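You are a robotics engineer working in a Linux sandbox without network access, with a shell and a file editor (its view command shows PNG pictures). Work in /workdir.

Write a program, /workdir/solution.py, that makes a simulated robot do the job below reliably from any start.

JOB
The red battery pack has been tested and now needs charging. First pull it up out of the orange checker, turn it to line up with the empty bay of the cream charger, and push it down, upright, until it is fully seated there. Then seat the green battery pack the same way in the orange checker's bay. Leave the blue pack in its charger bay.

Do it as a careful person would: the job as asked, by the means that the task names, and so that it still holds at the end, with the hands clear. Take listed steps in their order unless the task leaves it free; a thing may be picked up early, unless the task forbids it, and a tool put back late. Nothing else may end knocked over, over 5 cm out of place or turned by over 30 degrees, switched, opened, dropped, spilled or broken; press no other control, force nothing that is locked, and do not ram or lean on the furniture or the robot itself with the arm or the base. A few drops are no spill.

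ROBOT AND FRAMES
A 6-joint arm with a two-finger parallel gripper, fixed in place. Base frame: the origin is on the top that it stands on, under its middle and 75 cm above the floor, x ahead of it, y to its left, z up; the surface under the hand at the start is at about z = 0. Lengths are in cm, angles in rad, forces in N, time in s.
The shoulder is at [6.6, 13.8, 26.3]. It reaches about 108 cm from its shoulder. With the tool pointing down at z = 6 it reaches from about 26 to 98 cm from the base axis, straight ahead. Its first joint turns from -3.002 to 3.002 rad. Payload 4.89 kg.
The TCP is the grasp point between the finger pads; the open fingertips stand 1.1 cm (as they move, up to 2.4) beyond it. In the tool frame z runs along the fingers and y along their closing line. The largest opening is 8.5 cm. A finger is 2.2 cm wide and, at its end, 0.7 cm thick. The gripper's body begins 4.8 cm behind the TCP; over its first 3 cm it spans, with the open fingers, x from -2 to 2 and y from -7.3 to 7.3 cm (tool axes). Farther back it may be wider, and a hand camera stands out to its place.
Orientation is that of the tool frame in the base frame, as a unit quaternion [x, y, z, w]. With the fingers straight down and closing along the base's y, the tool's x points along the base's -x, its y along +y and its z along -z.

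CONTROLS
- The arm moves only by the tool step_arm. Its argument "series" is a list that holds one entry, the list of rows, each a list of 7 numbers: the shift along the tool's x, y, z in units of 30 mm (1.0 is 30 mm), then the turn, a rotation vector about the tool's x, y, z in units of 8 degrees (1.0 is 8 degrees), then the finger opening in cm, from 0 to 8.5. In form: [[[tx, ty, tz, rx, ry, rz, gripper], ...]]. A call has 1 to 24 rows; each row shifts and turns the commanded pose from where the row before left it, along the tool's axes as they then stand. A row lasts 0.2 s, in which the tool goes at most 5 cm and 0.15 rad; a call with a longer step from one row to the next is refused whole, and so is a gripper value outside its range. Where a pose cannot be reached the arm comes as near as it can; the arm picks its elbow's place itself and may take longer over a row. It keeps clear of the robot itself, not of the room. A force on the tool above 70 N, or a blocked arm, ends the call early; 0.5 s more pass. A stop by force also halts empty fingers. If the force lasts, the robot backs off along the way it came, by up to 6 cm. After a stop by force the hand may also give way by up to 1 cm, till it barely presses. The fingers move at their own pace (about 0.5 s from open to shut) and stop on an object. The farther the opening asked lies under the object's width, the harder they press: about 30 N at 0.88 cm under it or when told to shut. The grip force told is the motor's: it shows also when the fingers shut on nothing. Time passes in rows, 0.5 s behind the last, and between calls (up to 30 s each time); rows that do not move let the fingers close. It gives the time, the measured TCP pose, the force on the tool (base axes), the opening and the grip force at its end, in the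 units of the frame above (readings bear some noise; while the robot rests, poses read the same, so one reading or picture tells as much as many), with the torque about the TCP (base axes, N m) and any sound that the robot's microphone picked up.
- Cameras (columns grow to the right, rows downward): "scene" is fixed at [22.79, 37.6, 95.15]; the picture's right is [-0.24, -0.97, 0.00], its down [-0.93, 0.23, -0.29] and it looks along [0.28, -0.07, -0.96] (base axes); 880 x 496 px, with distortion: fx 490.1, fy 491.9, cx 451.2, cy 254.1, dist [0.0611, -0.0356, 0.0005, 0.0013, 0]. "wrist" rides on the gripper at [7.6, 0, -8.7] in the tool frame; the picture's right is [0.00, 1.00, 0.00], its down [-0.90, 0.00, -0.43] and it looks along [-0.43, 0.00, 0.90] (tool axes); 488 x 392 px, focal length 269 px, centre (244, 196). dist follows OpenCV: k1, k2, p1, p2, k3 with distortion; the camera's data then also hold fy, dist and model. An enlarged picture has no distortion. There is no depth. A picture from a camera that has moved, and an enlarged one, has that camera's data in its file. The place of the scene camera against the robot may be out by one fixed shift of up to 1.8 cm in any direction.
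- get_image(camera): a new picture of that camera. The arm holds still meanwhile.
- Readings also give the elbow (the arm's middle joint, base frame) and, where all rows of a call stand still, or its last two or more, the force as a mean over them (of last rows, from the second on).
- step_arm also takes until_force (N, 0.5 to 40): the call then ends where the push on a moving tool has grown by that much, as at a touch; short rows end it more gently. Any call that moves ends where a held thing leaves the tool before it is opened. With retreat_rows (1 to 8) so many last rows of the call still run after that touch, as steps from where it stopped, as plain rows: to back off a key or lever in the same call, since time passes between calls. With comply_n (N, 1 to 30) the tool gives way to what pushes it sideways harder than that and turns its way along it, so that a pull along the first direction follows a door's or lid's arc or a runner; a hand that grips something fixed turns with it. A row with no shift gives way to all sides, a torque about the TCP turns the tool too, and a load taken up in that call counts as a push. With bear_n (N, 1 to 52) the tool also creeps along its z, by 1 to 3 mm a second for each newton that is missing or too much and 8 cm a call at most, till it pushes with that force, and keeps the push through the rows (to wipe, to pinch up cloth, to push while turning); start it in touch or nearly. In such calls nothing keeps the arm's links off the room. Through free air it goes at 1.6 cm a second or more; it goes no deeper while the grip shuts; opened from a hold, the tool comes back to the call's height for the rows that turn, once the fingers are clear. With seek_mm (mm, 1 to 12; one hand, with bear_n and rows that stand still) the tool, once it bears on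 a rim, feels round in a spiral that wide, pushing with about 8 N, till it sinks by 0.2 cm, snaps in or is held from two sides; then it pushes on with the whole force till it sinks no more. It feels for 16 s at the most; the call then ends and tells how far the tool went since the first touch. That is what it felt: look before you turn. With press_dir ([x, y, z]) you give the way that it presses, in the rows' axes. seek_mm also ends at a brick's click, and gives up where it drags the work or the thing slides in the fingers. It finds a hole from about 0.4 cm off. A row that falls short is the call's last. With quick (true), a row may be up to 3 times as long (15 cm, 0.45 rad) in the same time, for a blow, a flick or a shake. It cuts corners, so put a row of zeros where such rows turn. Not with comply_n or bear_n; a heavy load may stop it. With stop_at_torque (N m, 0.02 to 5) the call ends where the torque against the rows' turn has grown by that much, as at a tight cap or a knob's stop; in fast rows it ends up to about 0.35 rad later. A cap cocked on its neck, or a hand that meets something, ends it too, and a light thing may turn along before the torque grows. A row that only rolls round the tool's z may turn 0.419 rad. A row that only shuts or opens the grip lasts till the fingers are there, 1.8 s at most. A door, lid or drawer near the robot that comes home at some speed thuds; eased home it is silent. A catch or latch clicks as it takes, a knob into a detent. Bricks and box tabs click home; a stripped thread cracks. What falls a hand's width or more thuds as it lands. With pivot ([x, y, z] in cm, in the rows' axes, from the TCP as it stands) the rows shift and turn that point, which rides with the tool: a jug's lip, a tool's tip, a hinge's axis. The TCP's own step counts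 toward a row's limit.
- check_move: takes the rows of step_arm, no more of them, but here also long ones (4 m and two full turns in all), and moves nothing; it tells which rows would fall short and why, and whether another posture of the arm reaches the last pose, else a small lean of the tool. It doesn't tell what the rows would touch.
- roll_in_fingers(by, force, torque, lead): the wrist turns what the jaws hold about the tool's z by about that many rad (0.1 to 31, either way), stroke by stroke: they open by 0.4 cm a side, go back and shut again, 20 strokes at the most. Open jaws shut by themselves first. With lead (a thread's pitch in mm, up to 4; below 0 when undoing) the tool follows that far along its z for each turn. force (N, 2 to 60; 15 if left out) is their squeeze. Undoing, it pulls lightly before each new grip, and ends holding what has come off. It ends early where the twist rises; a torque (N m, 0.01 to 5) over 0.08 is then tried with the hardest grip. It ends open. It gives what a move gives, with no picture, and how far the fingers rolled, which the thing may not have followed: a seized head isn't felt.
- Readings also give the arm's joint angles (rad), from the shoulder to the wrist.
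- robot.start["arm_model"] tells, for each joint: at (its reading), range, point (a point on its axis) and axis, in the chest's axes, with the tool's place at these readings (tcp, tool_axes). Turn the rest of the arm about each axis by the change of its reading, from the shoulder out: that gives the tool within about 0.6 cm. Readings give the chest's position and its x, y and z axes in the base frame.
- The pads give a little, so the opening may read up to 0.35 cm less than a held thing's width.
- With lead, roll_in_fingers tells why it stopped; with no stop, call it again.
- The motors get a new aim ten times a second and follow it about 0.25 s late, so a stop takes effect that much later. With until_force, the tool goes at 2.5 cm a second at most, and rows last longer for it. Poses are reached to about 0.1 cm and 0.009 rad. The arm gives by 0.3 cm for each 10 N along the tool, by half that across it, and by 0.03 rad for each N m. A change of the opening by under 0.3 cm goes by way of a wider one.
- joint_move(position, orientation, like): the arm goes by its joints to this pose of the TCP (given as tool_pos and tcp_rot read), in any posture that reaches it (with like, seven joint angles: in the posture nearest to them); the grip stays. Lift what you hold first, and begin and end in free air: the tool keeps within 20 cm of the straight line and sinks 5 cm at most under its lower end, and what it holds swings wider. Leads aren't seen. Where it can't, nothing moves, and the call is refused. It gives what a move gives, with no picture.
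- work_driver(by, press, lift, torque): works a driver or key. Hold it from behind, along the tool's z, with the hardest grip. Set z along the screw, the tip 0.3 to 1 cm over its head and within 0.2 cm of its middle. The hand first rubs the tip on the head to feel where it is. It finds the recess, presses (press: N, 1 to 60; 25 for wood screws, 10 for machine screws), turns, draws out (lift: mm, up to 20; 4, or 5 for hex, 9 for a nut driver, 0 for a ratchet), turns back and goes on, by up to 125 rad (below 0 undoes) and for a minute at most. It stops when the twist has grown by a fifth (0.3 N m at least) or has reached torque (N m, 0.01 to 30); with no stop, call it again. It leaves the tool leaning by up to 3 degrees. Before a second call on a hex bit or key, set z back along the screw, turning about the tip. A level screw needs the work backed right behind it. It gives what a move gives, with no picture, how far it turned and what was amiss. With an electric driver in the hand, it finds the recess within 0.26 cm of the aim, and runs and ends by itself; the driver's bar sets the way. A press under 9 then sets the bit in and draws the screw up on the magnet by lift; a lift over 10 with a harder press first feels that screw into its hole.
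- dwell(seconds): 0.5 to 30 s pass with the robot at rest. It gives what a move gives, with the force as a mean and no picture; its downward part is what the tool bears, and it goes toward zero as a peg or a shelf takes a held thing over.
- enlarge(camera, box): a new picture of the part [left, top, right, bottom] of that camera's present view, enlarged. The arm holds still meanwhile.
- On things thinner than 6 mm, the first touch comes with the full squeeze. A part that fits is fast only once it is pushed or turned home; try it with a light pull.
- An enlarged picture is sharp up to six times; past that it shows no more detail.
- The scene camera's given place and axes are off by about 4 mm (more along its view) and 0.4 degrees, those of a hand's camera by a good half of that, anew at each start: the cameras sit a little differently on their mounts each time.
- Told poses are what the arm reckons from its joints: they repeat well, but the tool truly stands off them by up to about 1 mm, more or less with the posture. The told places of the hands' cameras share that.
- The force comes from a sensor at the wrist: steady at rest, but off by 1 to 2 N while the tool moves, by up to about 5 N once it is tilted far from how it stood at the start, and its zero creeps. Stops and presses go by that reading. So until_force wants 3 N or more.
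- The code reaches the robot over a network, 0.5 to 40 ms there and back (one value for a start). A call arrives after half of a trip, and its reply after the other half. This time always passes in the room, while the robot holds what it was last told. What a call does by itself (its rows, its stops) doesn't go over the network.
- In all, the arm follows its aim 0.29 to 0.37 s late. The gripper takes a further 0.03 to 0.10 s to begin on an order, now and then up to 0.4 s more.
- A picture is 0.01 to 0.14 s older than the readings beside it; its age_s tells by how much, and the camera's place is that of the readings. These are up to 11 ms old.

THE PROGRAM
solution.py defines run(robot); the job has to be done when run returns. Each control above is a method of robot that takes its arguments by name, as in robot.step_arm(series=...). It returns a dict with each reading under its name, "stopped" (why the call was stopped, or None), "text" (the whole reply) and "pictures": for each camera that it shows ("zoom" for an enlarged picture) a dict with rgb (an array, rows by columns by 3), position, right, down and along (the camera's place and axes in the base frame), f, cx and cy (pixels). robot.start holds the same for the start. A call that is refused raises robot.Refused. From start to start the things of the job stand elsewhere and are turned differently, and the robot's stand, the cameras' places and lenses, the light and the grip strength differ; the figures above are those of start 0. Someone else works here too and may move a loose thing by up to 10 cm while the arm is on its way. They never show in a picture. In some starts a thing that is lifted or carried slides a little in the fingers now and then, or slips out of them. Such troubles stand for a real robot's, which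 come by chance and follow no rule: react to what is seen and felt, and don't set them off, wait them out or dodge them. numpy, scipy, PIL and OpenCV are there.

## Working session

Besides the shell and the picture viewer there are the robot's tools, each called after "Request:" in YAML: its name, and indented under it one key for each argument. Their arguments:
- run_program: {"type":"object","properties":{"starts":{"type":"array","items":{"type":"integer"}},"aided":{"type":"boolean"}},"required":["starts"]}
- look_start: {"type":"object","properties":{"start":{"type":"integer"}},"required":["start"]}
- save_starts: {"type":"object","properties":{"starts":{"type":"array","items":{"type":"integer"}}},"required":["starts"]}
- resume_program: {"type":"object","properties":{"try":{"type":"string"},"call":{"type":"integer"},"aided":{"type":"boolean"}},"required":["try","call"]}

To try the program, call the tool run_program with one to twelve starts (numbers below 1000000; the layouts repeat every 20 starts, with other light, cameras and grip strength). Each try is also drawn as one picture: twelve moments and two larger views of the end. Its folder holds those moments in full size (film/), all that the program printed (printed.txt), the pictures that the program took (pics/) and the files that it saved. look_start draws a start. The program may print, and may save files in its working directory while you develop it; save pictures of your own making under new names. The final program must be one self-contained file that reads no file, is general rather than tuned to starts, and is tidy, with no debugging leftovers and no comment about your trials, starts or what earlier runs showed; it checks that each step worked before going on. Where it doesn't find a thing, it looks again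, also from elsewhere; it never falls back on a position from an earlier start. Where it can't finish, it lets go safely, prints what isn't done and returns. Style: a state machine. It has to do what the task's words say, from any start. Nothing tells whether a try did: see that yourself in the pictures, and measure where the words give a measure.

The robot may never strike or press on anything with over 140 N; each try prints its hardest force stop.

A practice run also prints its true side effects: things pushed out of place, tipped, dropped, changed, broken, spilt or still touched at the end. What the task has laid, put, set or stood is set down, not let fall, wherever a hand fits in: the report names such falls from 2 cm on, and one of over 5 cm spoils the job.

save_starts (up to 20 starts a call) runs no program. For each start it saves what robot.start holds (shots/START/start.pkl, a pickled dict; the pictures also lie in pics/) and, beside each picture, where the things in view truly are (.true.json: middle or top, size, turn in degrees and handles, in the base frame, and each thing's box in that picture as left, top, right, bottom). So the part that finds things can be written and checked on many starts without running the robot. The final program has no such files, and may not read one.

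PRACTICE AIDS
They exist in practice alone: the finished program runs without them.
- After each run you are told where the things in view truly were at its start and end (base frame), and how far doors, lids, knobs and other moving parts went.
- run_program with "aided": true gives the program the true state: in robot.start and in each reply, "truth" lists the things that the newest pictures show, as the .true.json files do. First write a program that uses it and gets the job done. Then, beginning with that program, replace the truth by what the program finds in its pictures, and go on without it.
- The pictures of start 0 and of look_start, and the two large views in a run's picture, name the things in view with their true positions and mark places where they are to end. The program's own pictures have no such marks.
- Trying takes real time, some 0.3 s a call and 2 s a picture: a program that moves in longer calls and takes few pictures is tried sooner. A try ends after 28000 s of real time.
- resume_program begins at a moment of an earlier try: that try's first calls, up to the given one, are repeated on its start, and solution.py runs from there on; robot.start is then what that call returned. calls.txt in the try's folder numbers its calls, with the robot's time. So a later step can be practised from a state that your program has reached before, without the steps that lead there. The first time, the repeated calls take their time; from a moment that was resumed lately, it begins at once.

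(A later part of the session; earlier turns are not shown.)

```bash
cd /workdir && wc -l dev/parts/*.py && cat dev/parts/1_geometry.py dev/parts/3_arm.py
```

```text
  333 dev/parts/1_geometry.py
  405 dev/parts/2_vision.py
  139 dev/parts/3_arm.py
  350 dev/parts/4_plan.py
  497 dev/parts/5_job.py
 1724 total
"""Move the red battery pack from the checker into the charger, then the green one into the checker.

The file goes from geometry over seeing, kinematics and planning to the state machine at its end.
Lengths are in cm, angles in rad; a pose is a 4 x 4 matrix in the base frame unless named otherwise.
"""
from collections import Counter
from copy import copy
from dataclasses import dataclass, field, replace
from enum import Enum, auto
from functools import cache
from itertools import islice, product

import cv2
import numpy as np
from scipy.ndimage import gaussian_filter1d
from scipy.spatial.transform import Rotation

# ------------------------------------------------------------------------------------------------
# Geometry
# ------------------------------------------------------------------------------------------------

X, Y, Z = np.eye(3)
DEG = np.pi / 180
TOOL_DOWN = np.diag([-1.0, 1.0, -1.0])


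def turn(rotvec):
    return Rotation.from_rotvec(rotvec).as_matrix()


def rotvec_of(rotation):
    return Rotation.from_matrix(rotation).as_rotvec()


def pose(position=(0, 0, 0), rotation=None):
    result = np.eye(4)
    result[:3, 3] = position
    if rotation is not None:
        result[:3, :3] = rotation
    return result


def inverse(frame):
    return pose(-frame[:3, :3].T @ frame[:3, 3], frame[:3, :3].T)


def apply(frame, points):
    return np.asarray(points, float) @ frame[:3, :3].T + frame[:3, 3]


def shifted(frame, offset):
    return pose(frame[:3, 3] + offset, frame[:3, :3])


def at_height(frame, height):
    return shifted(frame, (height - frame[2, 3]) * Z)


def unit(vector):
    return vector / max(np.linalg.norm(vector), 1e-9)


def wrap(angle):
    return (angle + np.pi) % (2 * np.pi) - np.pi


def angle_between(a, b):
    return np.arctan2(np.linalg.norm(np.cross(a, b)), a @ b)


def swing(a, b):
    """The rotation vector of the shortest turn that takes direction a to direction b."""
    return unit(np.cross(a, b)) * angle_between(a, b)


def distance(a, b):
    return np.linalg.norm(a[:3, 3] - b[:3, 3])


def twist(a, b):
    return np.linalg.norm(rotvec_of(a[:3, :3].T @ b[:3, :3]))


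def between(a, b, share):
    move = inverse(a) @ b
    return a @ pose(share * move[:3, 3], turn(share * rotvec_of(move[:3, :3])))


def yaw_of(frame):
    return np.arctan2(frame[1, 0], frame[0, 0])


def tilt_of(frame):
    return angle_between(frame[:3, 2], Z)


def nearest_on_segment(points, a, b):
    share = np.clip((points - a) @ (b - a) / max((b - a) @ (b - a), 1e-9), 0, 1)
    return a + np.multiply.outer(share, b - a)


def slab_entry(origin, direction, half):
    """Where rays enter the solid |coordinate| <= half (last axis), or infinity where they miss."""
    rate = 1 / np.where(np.abs(direction) < 1e-6, 1e-6, direction)
    middle, spread = -origin * rate, half * np.abs(rate)
    enter, leave = (middle - spread).max(-1), (middle + spread).min(-1)
    return np.where((enter < leave) & (leave > 0), enter, np.inf)


class Box:
    """A box given by two corners in some frame; a drab one is grey or white."""

    def __init__(self, frame, corner, opposite, drab=True):
        corner, opposite = np.array(corner, float), np.array(opposite, float)
        self.to_local = inverse(frame @ pose((corner + opposite) / 2))
        self.half, self.drab = np.abs(opposite - corner) / 2, drab

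    def holds(self, points):
        return (np.abs(apply(self.to_local, points)) < self.half).all(-1)

    def depth(self, origin, rays):
        return slab_entry(apply(self.to_local, origin), rays @ self.to_local[:3, :3].T, self.half)

    def gap(self, points):
        outside = np.abs(apply(self.to_local, points)) - self.half
        return np.linalg.norm(np.maximum(outside, 0), axis=-1).min()


# ------------------------------------------------------------------------------------------------
# The shapes of the things
# ------------------------------------------------------------------------------------------------

# A pack's frame: origin in its middle, x along its width, z up, label and +/- marks on the -y face.
PACK_HALF = np.array([2.0, 1.1, 3.6])
PACK_ROUNDING = 0.72
PACK_BEVEL = 0.08
SLEEVE_SPAN = (-2.7, 3.2)
LABEL_RECT = (-1.2, 1.2, -1.4, 2.6)
PACK_CORNERS = np.array(list(product((-1, 1), repeat=3))) * PACK_HALF
PACK_POINTS = np.array(list(product((-1, 0, 1), (-1, 1), (-1, -0.5, 0, 0.5, 1)))) * PACK_HALF

# A device's frame: origin on the bench under its middle, z up, display and +/- marks toward -y.
DECK_HEIGHT = 1.6
RIM_HEIGHT = 3.8
BAY_INNER = np.array([2.25, 1.35])
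BAY_OUTER = np.array([2.7, 1.8])
BENCH_RGB = (95, 82, 78)
BRIGHTER = np.ones(3) / np.sqrt(3)
ANY_CHANGE = np.zeros(3)
TINT = {"red": unit(np.array([1.0, -1.0, -0.15])), "green": unit(np.array([-1.0, 1.0, 0.0]))}


def rectangle_edges(rect, height, contrast, trim, spacing=0.25):
    """Edge samples round a level rectangle (x0, x1, y0, y1).

    Each sample holds a point, the edge's direction, the way to the inner side, and the change of
    colour from the outer to the inner side.
    """
    x0, x1, y0, y1 = rect
    corners = np.array([[x0, y0, height], [x1, y0, height], [x1, y1, height], [x0, y1, height]])
    samples = []
    for a, b in zip(corners, np.roll(corners, -1, axis=0)):
        along, length = unit(b - a), np.linalg.norm(b - a)
        for s in np.linspace(trim, length - trim, round((length - 2 * trim) / spacing) + 1):
            samples.append([a + s * along, along, np.cross(Z, along), contrast])
    return np.array(samples)


def facing_away(edges, eye):
    return edges[((eye - edges[:, 0]) * edges[:, 2]).sum(1) > 0]


@dataclass(eq=False)
class Device:
    """The checker or the charger: a flat body with walled bays, a display and one control."""

    name: str
    rgb: tuple
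    half: tuple
    bays: tuple
    control: tuple
    panels: tuple
    frame: np.ndarray = None
    free_bay: int = 0

    def seat(self, bay):
        """The pose of a pack that is fully seated in that bay."""
        return self.frame @ pose([*self.bays[bay], DECK_HEIGHT + PACK_HALF[2]])

    def boxes(self, frame=None, hollow=True):
        """The device as boxes; its bays as four walls each, or else as solid blocks."""
        frame = self.frame if frame is None else frame
        (hx, hy), (cx, cy) = self.half, self.control
        (ix, iy), (ox, oy) = BAY_INNER, BAY_OUTER
        drab = np.ptp(self.rgb) < 50
        boxes = [Box(frame, (-hx, -hy, 0), (hx, hy, DECK_HEIGHT), drab),
                 Box(frame, (cx - 0.9, cy - 0.9, 0), (cx + 0.9, cy + 0.9, 2.6))]
        blocks = [((-ox, -oy, 0), (ox, oy, RIM_HEIGHT))]
        if hollow:
            blocks = [((side * ix, -oy, 0), (side * ox, oy, RIM_HEIGHT)) for side in (-1, 1)]
            blocks += [((-ox, side * iy, 0), (ox, side * oy, RIM_HEIGHT)) for side in (-1, 1)]
        return boxes + [Box(frame @ pose([*bay, 0]), *block, drab)
                        for bay, block in product(self.bays, blocks)]

    def edges(self, eye):
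        hx, hy = self.half
        outline = rectangle_edges((-hx, hx, -hy, hy), DECK_HEIGHT - 0.15,
                                  unit(np.subtract(self.rgb, BENCH_RGB)), trim=0.9)
        edges = [facing_away(outline, eye)]
        for rect, rgb, around in self.panels:
            edges.append(rectangle_edges(rect, DECK_HEIGHT + 0.03, unit(np.subtract(rgb, around)),
                                         trim=0.25))
        return np.concatenate(edges)

    def top_view(self, x, y):
        """The colours that the device shows from above at points of its own frame."""
        def within(x0, x1, y0, y1):
            return (x > x0) & (x < x1) & (y > y0) & (y < y1)

        image = np.full(x.shape + (3,), BENCH_RGB, np.float32)
        image[within(-self.half[0], self.half[0], -self.half[1], self.half[1])] = self.rgb
        for bx, by in self.bays:
            image[(np.abs(x - bx) < BAY_INNER[0]) & (np.abs(y - by) < BAY_INNER[1])] *= 0.55
        for rect, rgb, _ in self.panels:
            image[within(*rect)] = rgb
        image[np.hypot(x - self.control[0], y - self.control[1]) < 0.85] = 65
        return image


def new_checker():
    orange, bezel = (180, 98, 58), (55, 55, 60)
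    return Device("checker", orange, half=(3.4, 4.8), bays=((0, 2.6),), control=(0, -3.4),
                  panels=(((-2.55, 2.55, -1.9, 0.3), bezel, orange),
                          ((-2.31, 2.31, -1.66, 0.06), (150, 160, 148), bezel)))


def new_charger():
    cream = (170, 165, 152)
    return Device("charger", cream, half=(6.2, 4.3), bays=((-3, 2.1), (3, 2.1)),
                  control=(3.7, -1.9),
                  panels=(((-5.0, 2.0, -3.1, -1.1), (12, 18, 14), cream),
                          ((3.2, 5.4, -2.65, -1.15), (65, 65, 72), cream)))


def pack_edges(eye, colour):
    """Edge samples of the pack's outline, sleeve and label as seen from a point of its frame."""
    tint, core = TINT[colour], PACK_HALF[:2] - PACK_ROUNDING
    rim = []
    for angle in np.arange(0, 360, 15) * DEG:
        normal = np.array([np.cos(angle), np.sin(angle), 0]).round(9)
        spans = [[np.sign(n) * c] if n else np.linspace(-c, c, 10)
                 for n, c in zip(normal, core)]
        rim += [(np.array([x, y, 0]) + PACK_ROUNDING * normal, normal) for x, y in product(*spans)]

    samples = []
    for (point, normal), (end, border) in product(rim, zip((-1, 1), SLEEVE_SPAN)):
        along = np.cross(Z, normal)
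        facing = normal @ unit(eye - point - border * Z)
        if facing > 0.15:
            samples.append([point + border * Z, along, -end * Z, tint])
        shoulder = point + end * (PACK_HALF[2] - PACK_BEVEL) * Z
        bevel_shows = (normal + end * Z) @ (eye - shoulder) > 0
        if bevel_shows != (facing > 0):
            samples.append([shoulder, along, -normal, ANY_CHANGE])
        elif bevel_shows != (end * eye[2] > PACK_HALF[2]):
            samples.append([shoulder + PACK_BEVEL * (end * Z - normal), along, -normal, ANY_CHANGE])

    for signs, side in product(product((-1, 1), repeat=2), (-1, 1)):
        centre = np.append(core * signs, 0)
        dx, dy = (eye - centre)[:2]
        if np.hypot(dx, dy) > PACK_ROUNDING:
            angle = np.arctan2(dy, dx) + side * np.arccos(PACK_ROUNDING / np.hypot(dx, dy))
            normal = np.array([np.cos(angle), np.sin(angle), 0])
            if (normal[:2] * signs >= 0).all():
                samples += [[centre + PACK_ROUNDING * normal + z * Z, Z, -normal, tint]
                            for z in np.linspace(SLEEVE_SPAN[0] + 0.2, SLEEVE_SPAN[1] - 0.2, 20)]

    if unit(eye + PACK_HALF[1] * Y)[1] < -0.2:
        label = rectangle_edges(LABEL_RECT, PACK_HALF[1], BRIGHTER, trim=0.3, spacing=0.35)
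        label[:, :3] = label[:, :3] @ turn(X * np.pi / 2).T
        samples += list(label)
    return np.array(samples)


def pack_box(frame):
    return Box(frame, -PACK_HALF, PACK_HALF)


def lowest_point(pack):
    """The height of the lowest point of a pack at that pose."""
    core = PACK_HALF - [PACK_ROUNDING, PACK_ROUNDING, 0]
    return pack[2, 3] - np.abs(pack[2, :3]) @ core - PACK_ROUNDING * np.hypot(*pack[2, :2])


def is_in_seat(pack, seat):
    return distance(pack, seat) < 0.7 and twist(pack, seat) < 0.25


def squared_by_pads(pack):
    """A pack's pose in the tool frame once the shutting pads have centred and squared it."""
    across = max(np.vstack([pack[:3, :3].T, -pack[:3, :3].T]), key=lambda axis: axis[1])
    return pose(pack[:3, 3] * [1, 0, 1], turn(swing(across, Y)) @ pack[:3, :3])


def tip_reach(opening):
    """How far the fingertips stand beyond the TCP; they swing forward as they shut."""
    return np.sqrt(5.7 ** 2 - (opening / 2 - 0.55) ** 2) - 3.27


def hand_blocks(opening):
    """The hand as pairs of box corners in the tool frame."""
    y, tip = opening / 2, tip_reach(opening)
    blocks = [((-2.0, -7.3, -9), (2.0, 7.3, -5.1))]
    for side in (-1, 1):
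        blocks += [((-1.1, side * y, tip - 1.8), (1.1, side * (y + 0.8), tip)),
                   ((-1.2, side * y, tip - 3.9), (1.2, side * (y + 1.9), tip - 1.8)),
                   ((-2.0, side * min(y, 1.3), -5.1), (2.0, side * (y + 3.8), tip - 4.6)),
                   ((-2.0, side * y, tip - 4.6), (2.0, side * (y + 2.4), tip - 3.9))]
    return blocks


@cache
def hand_points(opening):
    """Points that fill the fingers, the hand, its camera and its flange, in the tool frame."""
    bulk = [((-2.8, -7.8, -9), (2.8, 7.8, -4.6)), ((-4.8, -4.8, -18), (4.8, 4.8, -7.5)),
            ((4.5, -2.8, -13), (10.8, 2.8, -7.0))]
    points = []
    for blocks, spacing in ((hand_blocks(opening)[1:], 1.1), (bulk, 2.2)):
        for block in blocks:
            points += product(*[np.linspace(a, b, int(np.ceil(abs(b - a) / spacing)) + 1)
                                for a, b in zip(*block)])
    return np.array(points)


# ------------------------------------------------------------------------------------------------
# The arm
# ------------------------------------------------------------------------------------------------

ROW_SHIFT, ROW_TURN, ROW_TIME, ROWS_PER_CALL = 3.0, 8 * DEG, 0.2, 24
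FULL_OPENING = 8.5
TRAVEL_SPEED, CARRY_SPEED, FEEL_SPEED, CREEP_SPEED = 18.0, 8.0, 2.5, 1.25
TURN_PER_ROW = 0.13


class Stuck(Exception):
    """The job can't go on."""


class Kinematics:
    """The arm's posture for a tool pose, in closed form, from the arm's own description."""

    def __init__(self, start):
        model = start["arm_model"]
        chest = np.array(start["chest position"])
        points, axes = np.array(model["point"]) + chest, np.array(model["axis"])
        in_plane = np.eye(3) - np.outer(axes[1], axes[1])
        wrist = points[5] + (points[6] - points[5]) @ axes[5] * axes[5]
        self.shoulder = points[0]
        self.tool_length = np.linalg.norm(model["tcp"] + chest - wrist)
        self.wrist_length = np.linalg.norm(wrist - points[5])
        self.side_offset = (wrist - self.shoulder) @ axes[1]
        self.span = np.linalg.norm((points[[3, 4]] - points[[1, 3]]) @ in_plane, axis=1).sum()
        self.swing_limit, self.roll_limit = model["range"][0][1], model["range"][6][1]

    def posture(self, tool, slack=1.0):
        """The last joint's angle and the middles of the wrist's housings; None if out of reach."""
        forward = tool[:3, 2]
        wrist = tool[:3, 3] - self.tool_length * forward
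        dx, dy, _ = wrist - self.shoulder
        if np.hypot(dx, dy) < 1.5 * self.side_offset:
            return None
        azimuth = np.arctan2(dy, dx) - np.arcsin(self.side_offset / np.hypot(dx, dy))
        normal = np.array([-np.sin(azimuth), np.cos(azimuth), 0])
        link = unit(np.cross(normal, forward))
        knuckle = wrist + self.wrist_length * link
        forearm_end = knuckle - self.side_offset * normal
        roll = np.arctan2(-link @ tool[:3, 1], link @ tool[:3, 0])
        if (np.linalg.norm(forearm_end - self.shoulder) > self.span - 1.2 * slack
                or abs(roll) > self.roll_limit - 0.15 * slack
                or abs(wrap(azimuth)) > self.swing_limit - 0.05 * slack
                or abs(normal @ forward) > 0.96 - 0.03 * slack):
            return None
        return roll, np.array([wrist, knuckle, forearm_end])

    def azimuth(self, point):
        return np.arctan2(point[1] - self.shoulder[1], point[0] - self.shoulder[0])

    def pointing_down(self, position, heading):
        """A tool pose that points down there, leaning outward only as far as the reach demands."""
        across = turn(self.azimuth(position) * Z) @ -Y
        for lean in range(0, 50, 5):
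            tool = pose(position, turn(across * lean * DEG) @ turn(heading * Z) @ TOOL_DOWN)
            if self.posture(tool):
                return tool
        return None


class Arm:
    """Moves the tool through poses, works the fingers and takes pictures."""

    def __init__(self, robot):
        self.robot, self.reading = robot, robot.start
        self.opening = FULL_OPENING
        self.calibrations = {"scene": Calibration(), "wrist": Calibration()}
        self.start_views = {name: View(robot.start["pictures"][name], calibration)
                            for name, calibration in self.calibrations.items()}
        self.camera_in_tool = inverse(self.tool) @ self.start_views["wrist"].told

    @property
    def tool(self):
        rotation = Rotation.from_quat(self.reading["tcp_rot"]).as_matrix()
        return pose(self.reading["tool_pos"], rotation)

    @property
    def width(self):
        return self.reading["gripper_width"]

    @property
    def force(self):
        return np.array(self.reading["ft_force"])

    def step(self, moves, **options):
        rows = [[*map(float, move), float(self.opening)] for move in moves]
        self.reading = self.robot.step_arm(series=[rows], **options)
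        return not self.reading["stopped"]

    def set_opening(self, opening):
        self.opening = min(opening, FULL_OPENING)
        self.step(np.zeros((3, 6)))

    def follow(self, path, speed, until_force=None):
        """Go through the poses in turn. True if the tool got to the last one without a stop."""
        options = {"until_force": until_force} if until_force else {}
        stride, ahead = speed * ROW_TIME, list(path)
        while ahead:
            moves, here = [], self.tool
            while ahead and len(moves) < ROWS_PER_CALL - 1:
                there, budget = here, 1.0
                while ahead and budget > 0:
                    aim = ahead[0]
                    need = max(distance(there, aim) / stride, twist(there, aim) / TURN_PER_ROW)
                    there = ahead.pop(0) if need <= budget else between(there, aim, budget / need)
                    budget -= need
                move = inverse(here) @ there
                moves.append([*move[:3, 3] / ROW_SHIFT, *rotvec_of(move[:3, :3]) / ROW_TURN])
                here = there
            if not self.step(moves + [np.zeros(6)], **options):
                return False
            if distance(self.tool, here) > 1.0 or twist(self.tool, here) > 0.1:
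                return False
        return True

    def view_from(self, tool):
        """What the wrist camera would have in its sight at that tool pose (its pixels aside)."""
        view = copy(self.start_views["wrist"])
        view.told = tool @ self.camera_in_tool
        view.hand = [Box(tool, *block) for block in hand_blocks(min(self.width, FULL_OPENING))]
        return view

    def look(self, camera="wrist"):
        picture = self.robot.get_image(camera=camera)["pictures"][camera]
        return View(picture, self.calibrations[camera], self.view_from(self.tool).hand)

    def look_closely(self, points, margin=18):
        """An enlarged wrist picture of the part of the view that holds these points."""
        view = self.view_from(self.tool)
        pixels = view.project(points)
        low = np.clip(pixels.min(0) - margin, 0, view.size - 60)
        high = np.clip(pixels.max(0) + margin, low + 60, view.size)
        reply = self.robot.enlarge(camera="wrist", box=[int(value) for value in (*low, *high)])
        return View(reply["pictures"]["zoom"], view.calibration, view.hand)
```

```bash
cd /workdir && cat dev/parts/4_plan.py
```

```text
# ------------------------------------------------------------------------------------------------
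# Planning
# ------------------------------------------------------------------------------------------------

CARRY_HEIGHT = RIM_HEIGHT + 1.0  # of a carried pack's lowest point
HOVER_HEIGHT = 13.0  # of the TCP, so that the fingertips pass over any standing pack
PAD_DEPTH = 1.2  # from the fingertips to the point of the pads that is put on the pack
CAMERA_PLACE = (7.6, 0, -8.7)  # in the tool frame, roughly
HAND_ROOM, WRIST_ROOM = 19.0, 14.5  # how far these may stand out over the work area
BERTH = 6.5  # how far a carried pack keeps from over controls and other packs, where it can
# How much of the shift and of the turn is done halfway: both together, turn first, shift first.
TIMINGS = ((0.5, 0.5), (0, 1), (1, 0))


@dataclass
class Grasp:
    """A way to hold a pack: the tool's pose in the pack's frame, and the fingers' openings."""

    tool: np.ndarray
    width: float
    opening: float
    cost: float

    @property
    def slant(self):
        """The angle between the fingers and the way from the pack's head to its foot."""
        return angle_between(self.tool[:3, 2], -Z)

    @property
    def can_seat(self):
        return self.width == 2 * PACK_HALF[1] and self.slant < 32 * DEG and self.tool[2, 3] > 1.2

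    @property
    def can_raise(self):
        return self.slant < 72 * DEG and self.tool[2, 3] > 0


@dataclass
class Plan:
    grasp: Grasp
    goal: np.ndarray
    into_bay: bool


def at_carry_height(pack):
    return shifted(pack, max(CARRY_HEIGHT - lowest_point(pack), 0) * Z)


def hangs_low(pack):
    return lowest_point(pack) < CARRY_HEIGHT - 0.4


def hovering(tool):
    return at_height(tool, max(HOVER_HEIGHT, tool[2, 3] + 4))


def heading_and_lean(tool):
    """A tool orientation as a turn about the vertical and a lean that rides with that turn."""
    lean = swing(-Z, tool[:3, 2])
    heading = yaw_of(turn(-lean) @ tool[:3, :3] @ TOOL_DOWN)
    return heading, turn(-heading * Z) @ lean


def via_points(start, goal, avoided):
    """Points to go by from start to goal; first those of short ways that keep off some spots."""
    def detour(via):
        cost = np.linalg.norm(via - start) + np.linalg.norm(goal - via)
        for spot, end in product(avoided, (start, goal)):
            wanted = min(BERTH, *(np.linalg.norm((point - spot)[:2]) for point in (start, goal)))
            passing = nearest_on_segment(spot[:2], end[:2], via[:2])
            cost += 4 * max(wanted - np.linalg.norm(passing - spot[:2]), 0)
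        return cost

    aside = unit(np.cross(goal - start, Z))
    return sorted((start + share * (goal - start) + offset * aside
                   for offset, share in product((0, -3, 3, -6, 6, -9, 9), (0.5, 0.15, 0.85))),
                  key=detour)


def sweep(start, goal, via, spin, timing):
    """Tool poses from start to goal by way of a point, turning by spin about the vertical."""
    (heading, lean), (_, end_lean) = heading_and_lean(start), heading_and_lean(goal)
    corners = np.array([start[:3, 3], via, goal[:3, 3]])
    first, second = np.linalg.norm(np.diff(corners, axis=0), axis=1) + 1e-6
    count = int(max((first + second) / 2, 10 * abs(spin), 10 * np.linalg.norm(end_lean - lean))) + 2
    count = min(count, 60) if timing == TIMINGS[0] else min(2 * count, 90)
    path = []
    for share in np.linspace(0, 1, count):
        moved, turned = (np.interp(share, (0, 0.5, 1), (0, middle, 1)) for middle in timing)
        position = [np.interp(moved, (0, first / (first + second), 1), row) for row in corners.T]
        rotation = turn((heading + turned * spin) * Z) @ turn(lean + turned * (end_lean - lean))
        path.append(pose(position, rotation @ TOOL_DOWN))
    return path


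def grasps_of(pack):
    """The ways to take a pack at that pose from above, the plainest first."""
    grasps, floor = [], lowest_point(pack)
    rises = (0, 1.0) if pack[2, 3] - floor > 1.7 and tilt_of(pack) > 0.5 else (0,)
    for axis, sign in product((1, 0, 2), (1, -1)):
        closing, width = sign * pack[:3, axis], 2 * PACK_HALF[axis]
        if abs(closing[2]) > 0.72:
            continue
        down, tip = unit(closing[2] * closing - Z), tip_reach(width)
        stations = (0.0,) if axis == 2 else (0.4, 1.2, 2.2, -1.0, -2.2)
        for lean, (rank, station), rise in product(range(-45, 46, 5), enumerate(stations), rises):
            forward = turn(closing * lean * DEG) @ down
            tool = pose(apply(pack, station * Z) - (tip - PAD_DEPTH) * forward,
                        np.column_stack([np.cross(closing, forward), closing, forward]))
            tips = apply(tool, list(product((-1.1, 1.1), (-width / 2, width / 2), [tip])))
            tool = shifted(tool, (max(floor + 0.3 - tips[:, 2].min(), 0) + rise) * Z)
            # A slip is hard to measure where the camera looks along the pack.
            end_on = abs(unit(apply(tool, CAMERA_PLACE) - pack[:3, 3]) @ pack[:3, 2]) > 0.95
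            cost = (abs(lean) / 15 + rank + rise + 3 * abs(closing[2]) + (0.5, 0, 5)[axis]
                    + 3 * end_on)
            for spare, extra in ((2.6, 0), (1.1, 2)):
                grasps.append(Grasp(inverse(pack) @ tool, width, min(width + spare, FULL_OPENING),
                                    cost + extra))
    return sorted(grasps, key=lambda grasp: grasp.cost)


def rest_poses(spots, rests, yaws=YAWS):
    return [pose(spot + np.abs(rest[2]) @ PACK_HALF * Z, yaw @ rest)
            for spot, rest, yaw in product(spots, rests, yaws)]


@cache
def raising_grasps():
    """The plainest ways to take a pack from each of its sides so as to stand it up."""
    return [grasp for pack in rest_poses([np.zeros(3)], LYING, YAWS[:1])
            for grasp in islice((grasp for grasp in grasps_of(pack) if grasp.can_raise), 10)]


class Bench:
    """What is known of the things on the bench, and the planning of moves among them."""

    def __init__(self, kinematics):
        self.kinematics = kinematics
        self.checker, self.charger = new_checker(), new_charger()
        self.packs = {}
        self.overviews = []
        self.failed_grasps = []

    @property
    def devices(self):
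        return [device for device in (self.checker, self.charger) if device.frame is not None]

    def pack_boxes(self, without=None):
        return [pack_box(frame) for colour, frame in self.packs.items() if colour != without]

    def boxes(self, without=None, hollow=True):
        boxes = [box for device in self.devices for box in device.boxes(hollow=hollow)]
        return boxes + self.pack_boxes(without)

    def move_device(self, device, frame):
        """Take in a device's new pose; the packs in its bays go with it."""
        for colour, pack in self.packs.items():
            if any(distance(pack, device.seat(bay)) < 1 for bay in range(len(device.bays))):
                self.packs[colour] = frame @ inverse(device.frame) @ pack
        device.frame = frame

    def beyond_area(self, points):
        """For each point, the level offset by which it lies outside the work area.

        That is the triangle between the robot and the two devices. Tall things that the cameras
        haven't measured may stand round it, so the hand and the wrist stay near it.
        """
        points = np.atleast_2d(points)[:, :2]
        corners = np.array([self.kinematics.shoulder[:2], self.checker.seat(0)[:2, 3],
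                            self.charger.seat(self.charger.free_bay)[:2, 3]])
        sides = list(zip(corners, np.roll(corners, -1, axis=0)))
        offsets = np.array([points - nearest_on_segment(points, a, b) for a, b in sides])
        hands = np.array([np.sign((points - a) @ ((b - a)[::-1] * [-1, 1])) for a, b in sides])
        nearest = offsets[np.linalg.norm(offsets, axis=2).argmin(0), np.arange(len(points))]
        return nearest * (np.abs(hands.sum(0)) < 3)[:, None]

    def overhang(self, points):
        return np.linalg.norm(self.beyond_area(points), axis=1).max()

    def hand_fits(self, tool, grasp, solids):
        """Whether the hand can come straight down to that pose, and shut or open there."""
        posture = self.kinematics.posture(tool)
        if not posture or not self.kinematics.posture(hovering(tool)):
            return False
        _, wrist = posture
        hand = apply(tool, np.vstack([hand_points(grasp.opening), hand_points(grasp.width)]))
        own = self.overhang(tool[:3, 3])
        if (hand[:, 2].min() < 0.1 or self.overhang(hand[::3]) > max(HAND_ROOM, own + 9)
                or wrist[:, 2].min() < 13 or self.overhang(wrist) > max(WRIST_ROOM, own + 2)):
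            return False
        low = hand[hand[:, 2] < 10]
        swept = np.vstack([low, low + 1.5 * Z, tool[None, :3, 3]])
        return all(box.gap(swept) > 0.15 and box.gap(wrist) > 8 for box in solids)

    def free_spots(self, near, without, count=10):
        """Places of bare bench inside the work area, nearest first and well apart."""
        steps = np.arange(-40, 41, 2.0)
        points = np.array([[near[0] + x, near[1] + y, 0] for x, y in product(steps, steps)])
        ranges = np.linalg.norm((points - self.kinematics.shoulder)[:, :2], axis=1)
        inside = np.linalg.norm(self.beyond_area(points), axis=1) < 4
        points = points[inside & (ranges > 38) & (ranges < self.kinematics.span + 6)]
        spots, solids = [], self.boxes(without, hollow=False)
        for point in sorted(points, key=lambda point: np.linalg.norm((point - near)[:2])):
            if (len(spots) < count and all(np.linalg.norm(point - spot) > 5 for spot in spots)
                    and all(box.gap(point) > 5 for box in solids)):
                verdicts = (is_bare(view, point, solids) for view in reversed(self.overviews))
                if next((verdict for verdict in verdicts if verdict is not None), False):
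                    spots.append(point)
        return spots

    def can_carry(self, colour, pack, goal, grasp):
        start, end = (at_carry_height(frame) @ grasp.tool for frame in (pack, goal))
        return self.route(start, end, grasp.width, colour, inverse(grasp.tool)) is not None

    def wrist_travel(self, pack, goal, grasp):
        """How far the last joint has to turn in a carry, and how near to its limit it ends."""
        postures = [self.kinematics.posture(frame @ grasp.tool, slack=0) for frame in (pack, goal)]
        if not all(postures):
            return np.inf
        (start, _), (end, _) = postures
        return abs(end - start) + 0.5 * abs(end)

    def resting_place(self, colour, pack, grasp, goals):
        """The nearest of some poses on the bench that this grasp can leave the pack in."""
        def cost(goal):
            turning = 4 * twist(pack, goal) + 2 * self.wrist_travel(pack, goal, grasp)
            return distance(pack, goal) + turning

        def fits(goal):
            tool = goal @ grasp.tool
            from_above = tool[2, 2] < -0.55 and abs(tool[2, 1]) < 0.1
            return (from_above or goal[2, 2] > 0.9) and self.hand_fits(tool, grasp, solids)

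        solids = self.boxes(colour, hollow=False)
        options = islice(filter(fits, sorted(goals, key=cost)), 3)
        return next((goal for goal in options if self.can_carry(colour, pack, goal, grasp)), None)

    def has_failed(self, tool, opening):
        """Whether a grasp has already failed with the fingertips at about the same places."""
        tips = pose(tip_reach(opening) * Z)
        return any(distance(tool @ tips, old @ tips) < 0.9 and abs(tool[:3, 1] @ old[:3, 1]) > 0.95
                   and abs(opening - old_opening) < 0.3 for old, old_opening in self.failed_grasps)

    def plan(self, colour, seat):
        """How to get the pack into the seat; or else upright; or else to a better place."""
        pack, solids = self.packs[colour], self.boxes(colour, hollow=False)

        def usable(grasp):
            tool = pack @ grasp.tool
            return not self.has_failed(tool, grasp.opening) and self.hand_fits(tool, grasp, solids)

        def can_be_raised(goal):
            return any(self.hand_fits(goal @ grasp.tool, grasp, solids)
                       for grasp in raising_grasps() if goal[2, :3] @ grasp.tool[:3, 2] < -0.7)

        grasps = grasps_of(pack)
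        direct = [grasp for grasp in grasps if grasp.can_seat and usable(grasp)
                  and self.hand_fits(seat @ grasp.tool, grasp, solids)]
        direct.sort(key=lambda grasp: grasp.cost + 0.5 * self.wrist_travel(pack, seat, grasp))
        for grasp in direct[:20]:
            if self.can_carry(colour, pack, seat, grasp):
                return Plan(grasp, seat, True)

        spots = self.free_spots(pack[:3, 3], colour)
        raising = [grasp for grasp in grasps if grasp.can_raise]
        # A pack is laid with its head toward the robot, since it is taken up from that side next.
        lying = [goal for goal in rest_poses(spots, LYING)
                 if goal[:3, 2] @ unit(self.kinematics.shoulder - goal[:3, 3]) > 0.6]
        for candidates, goals in ((raising, rest_poses(spots, UPRIGHT)),
                                  (grasps, list(filter(can_be_raised, lying))), (grasps, lying)):
            for grasp in islice(filter(usable, candidates), 40):
                goal = self.resting_place(colour, pack, grasp, goals)
                if goal is not None:
                    return Plan(grasp, goal, False)
        return None

    def path_is_clear(self, path, load, solids):
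        """Whether the arm can follow the path, with the points of the load off the things."""
        slack = 0.3 if self.kinematics.posture(path[0], slack=0.5) else -0.5
        postures = [self.kinematics.posture(tool, slack) for tool in path[1:]]
        if not all(postures) or np.abs(np.diff([p[0] for p in postures])).max(initial=0) > 1:
            return False
        housings = np.array([p[1] for p in postures])
        if housings[..., 2].min() < 12:
            return False
        points = [apply(tool, load) for tool in path]
        swept = np.vstack(points)
        swept = np.vstack([swept[swept[:, 2] < 11], points[0]])
        return all(box.gap(swept) >= min(0.8, box.gap(points[0]) - 0.1, box.gap(points[-1]) - 0.1)
                   for box in solids)

    def route(self, start, goal, opening, carried=None, in_hand=None):
        """A clear path of tool poses. A carried pack is kept from over controls and other packs."""
        load, solids, avoided = hand_points(opening), self.boxes(carried, hollow=False), []
        if carried:
            load = np.vstack([load, apply(in_hand, PACK_POINTS)])
            avoided += [apply(device.frame, [*device.control, 0]) for device in self.devices]
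            avoided += [frame[:3, 3] for colour, frame in self.packs.items() if colour != carried]
        vias = via_points(start[:3, 3], goal[:3, 3], avoided)
        short = wrap(heading_and_lean(goal)[0] - heading_and_lean(start)[0])
        spins = (short, short - np.copysign(2 * np.pi, short))
        for rise, via, spin, timing in product((0, 3, 6), vias[:4], spins, TIMINGS):
            path = [shifted(tool, rise * Z) for tool in sweep(start, goal, via, spin, timing)]
            if self.path_is_clear([start, *path, goal], load, solids):
                return path + [goal]
        return None

    def level_under(self, pack, colour):
        """The height of the highest thing that a pack would come down on if it slid."""
        outline = [apply(pack, rectangle_edges((-1.55, 1.55, -0.65, 0.65), z, ANY_CHANGE, 0)[:, 0])
                   for z in (-3.15, 0, 3.15)]
        above = np.vstack(outline) * [1, 1, 0] + HOVER_HEIGHT * Z
        drop = min(box.depth(above, -Z).min() for box in self.boxes(colour))
        return max(HOVER_HEIGHT - drop, 0)

    def way_in(self, colour, pack, goal, in_hand):
        """The pose beside a bay from which a pack comes over it without passing a control."""
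        others = [frame for name, frame in self.packs.items() if name != colour]

        def cost(stop):
            return (distance(stop, pack) + 50 * any(distance(stop, other) < 7.5 for other in others)
                    + 100 * (self.kinematics.posture(stop @ inverse(in_hand)) is None))

        return min((goal @ pose(offset) for offset in (6.5 * X, -6.5 * X, 5.0 * Y)), key=cost)

    def next_leg(self, colour, tool, in_hand, goal, plan):
        """The tool's path with a held pack, up to where the hold has to be checked again.

        The devices slide at less than the wrist can feel, and a pack that has slid down unseen
        would shove them. So a leg ends as soon as the pack has come over something higher.
        """
        pack, to_tool, stop = tool @ in_hand, inverse(in_hand), goal
        if plan.into_bay and (distance(pack, goal) > 5 or twist(pack, goal) > 0.3):
            stop = self.way_in(colour, pack, goal, in_hand)
        route = self.route(tool, stop @ to_tool, plan.grasp.width, colour, in_hand)
        if route is None:
            return None
        corners, path = [tool, *route, goal @ to_tool], []
        for a, b in zip(corners, corners[1:]):
            count = int((distance(a, b) + 3 * twist(a, b)) / 0.3) + 1
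            path += [between(a, b, (k + 1) / count) for k in range(count)]
        lowest = self.level_under(pack, colour)
        for index, waypoint in enumerate(path):
            level = self.level_under(waypoint @ in_hand, colour)
            if level > lowest + 0.5:
                return path[:index + 4]
            lowest = min(lowest, level)
        return path
```

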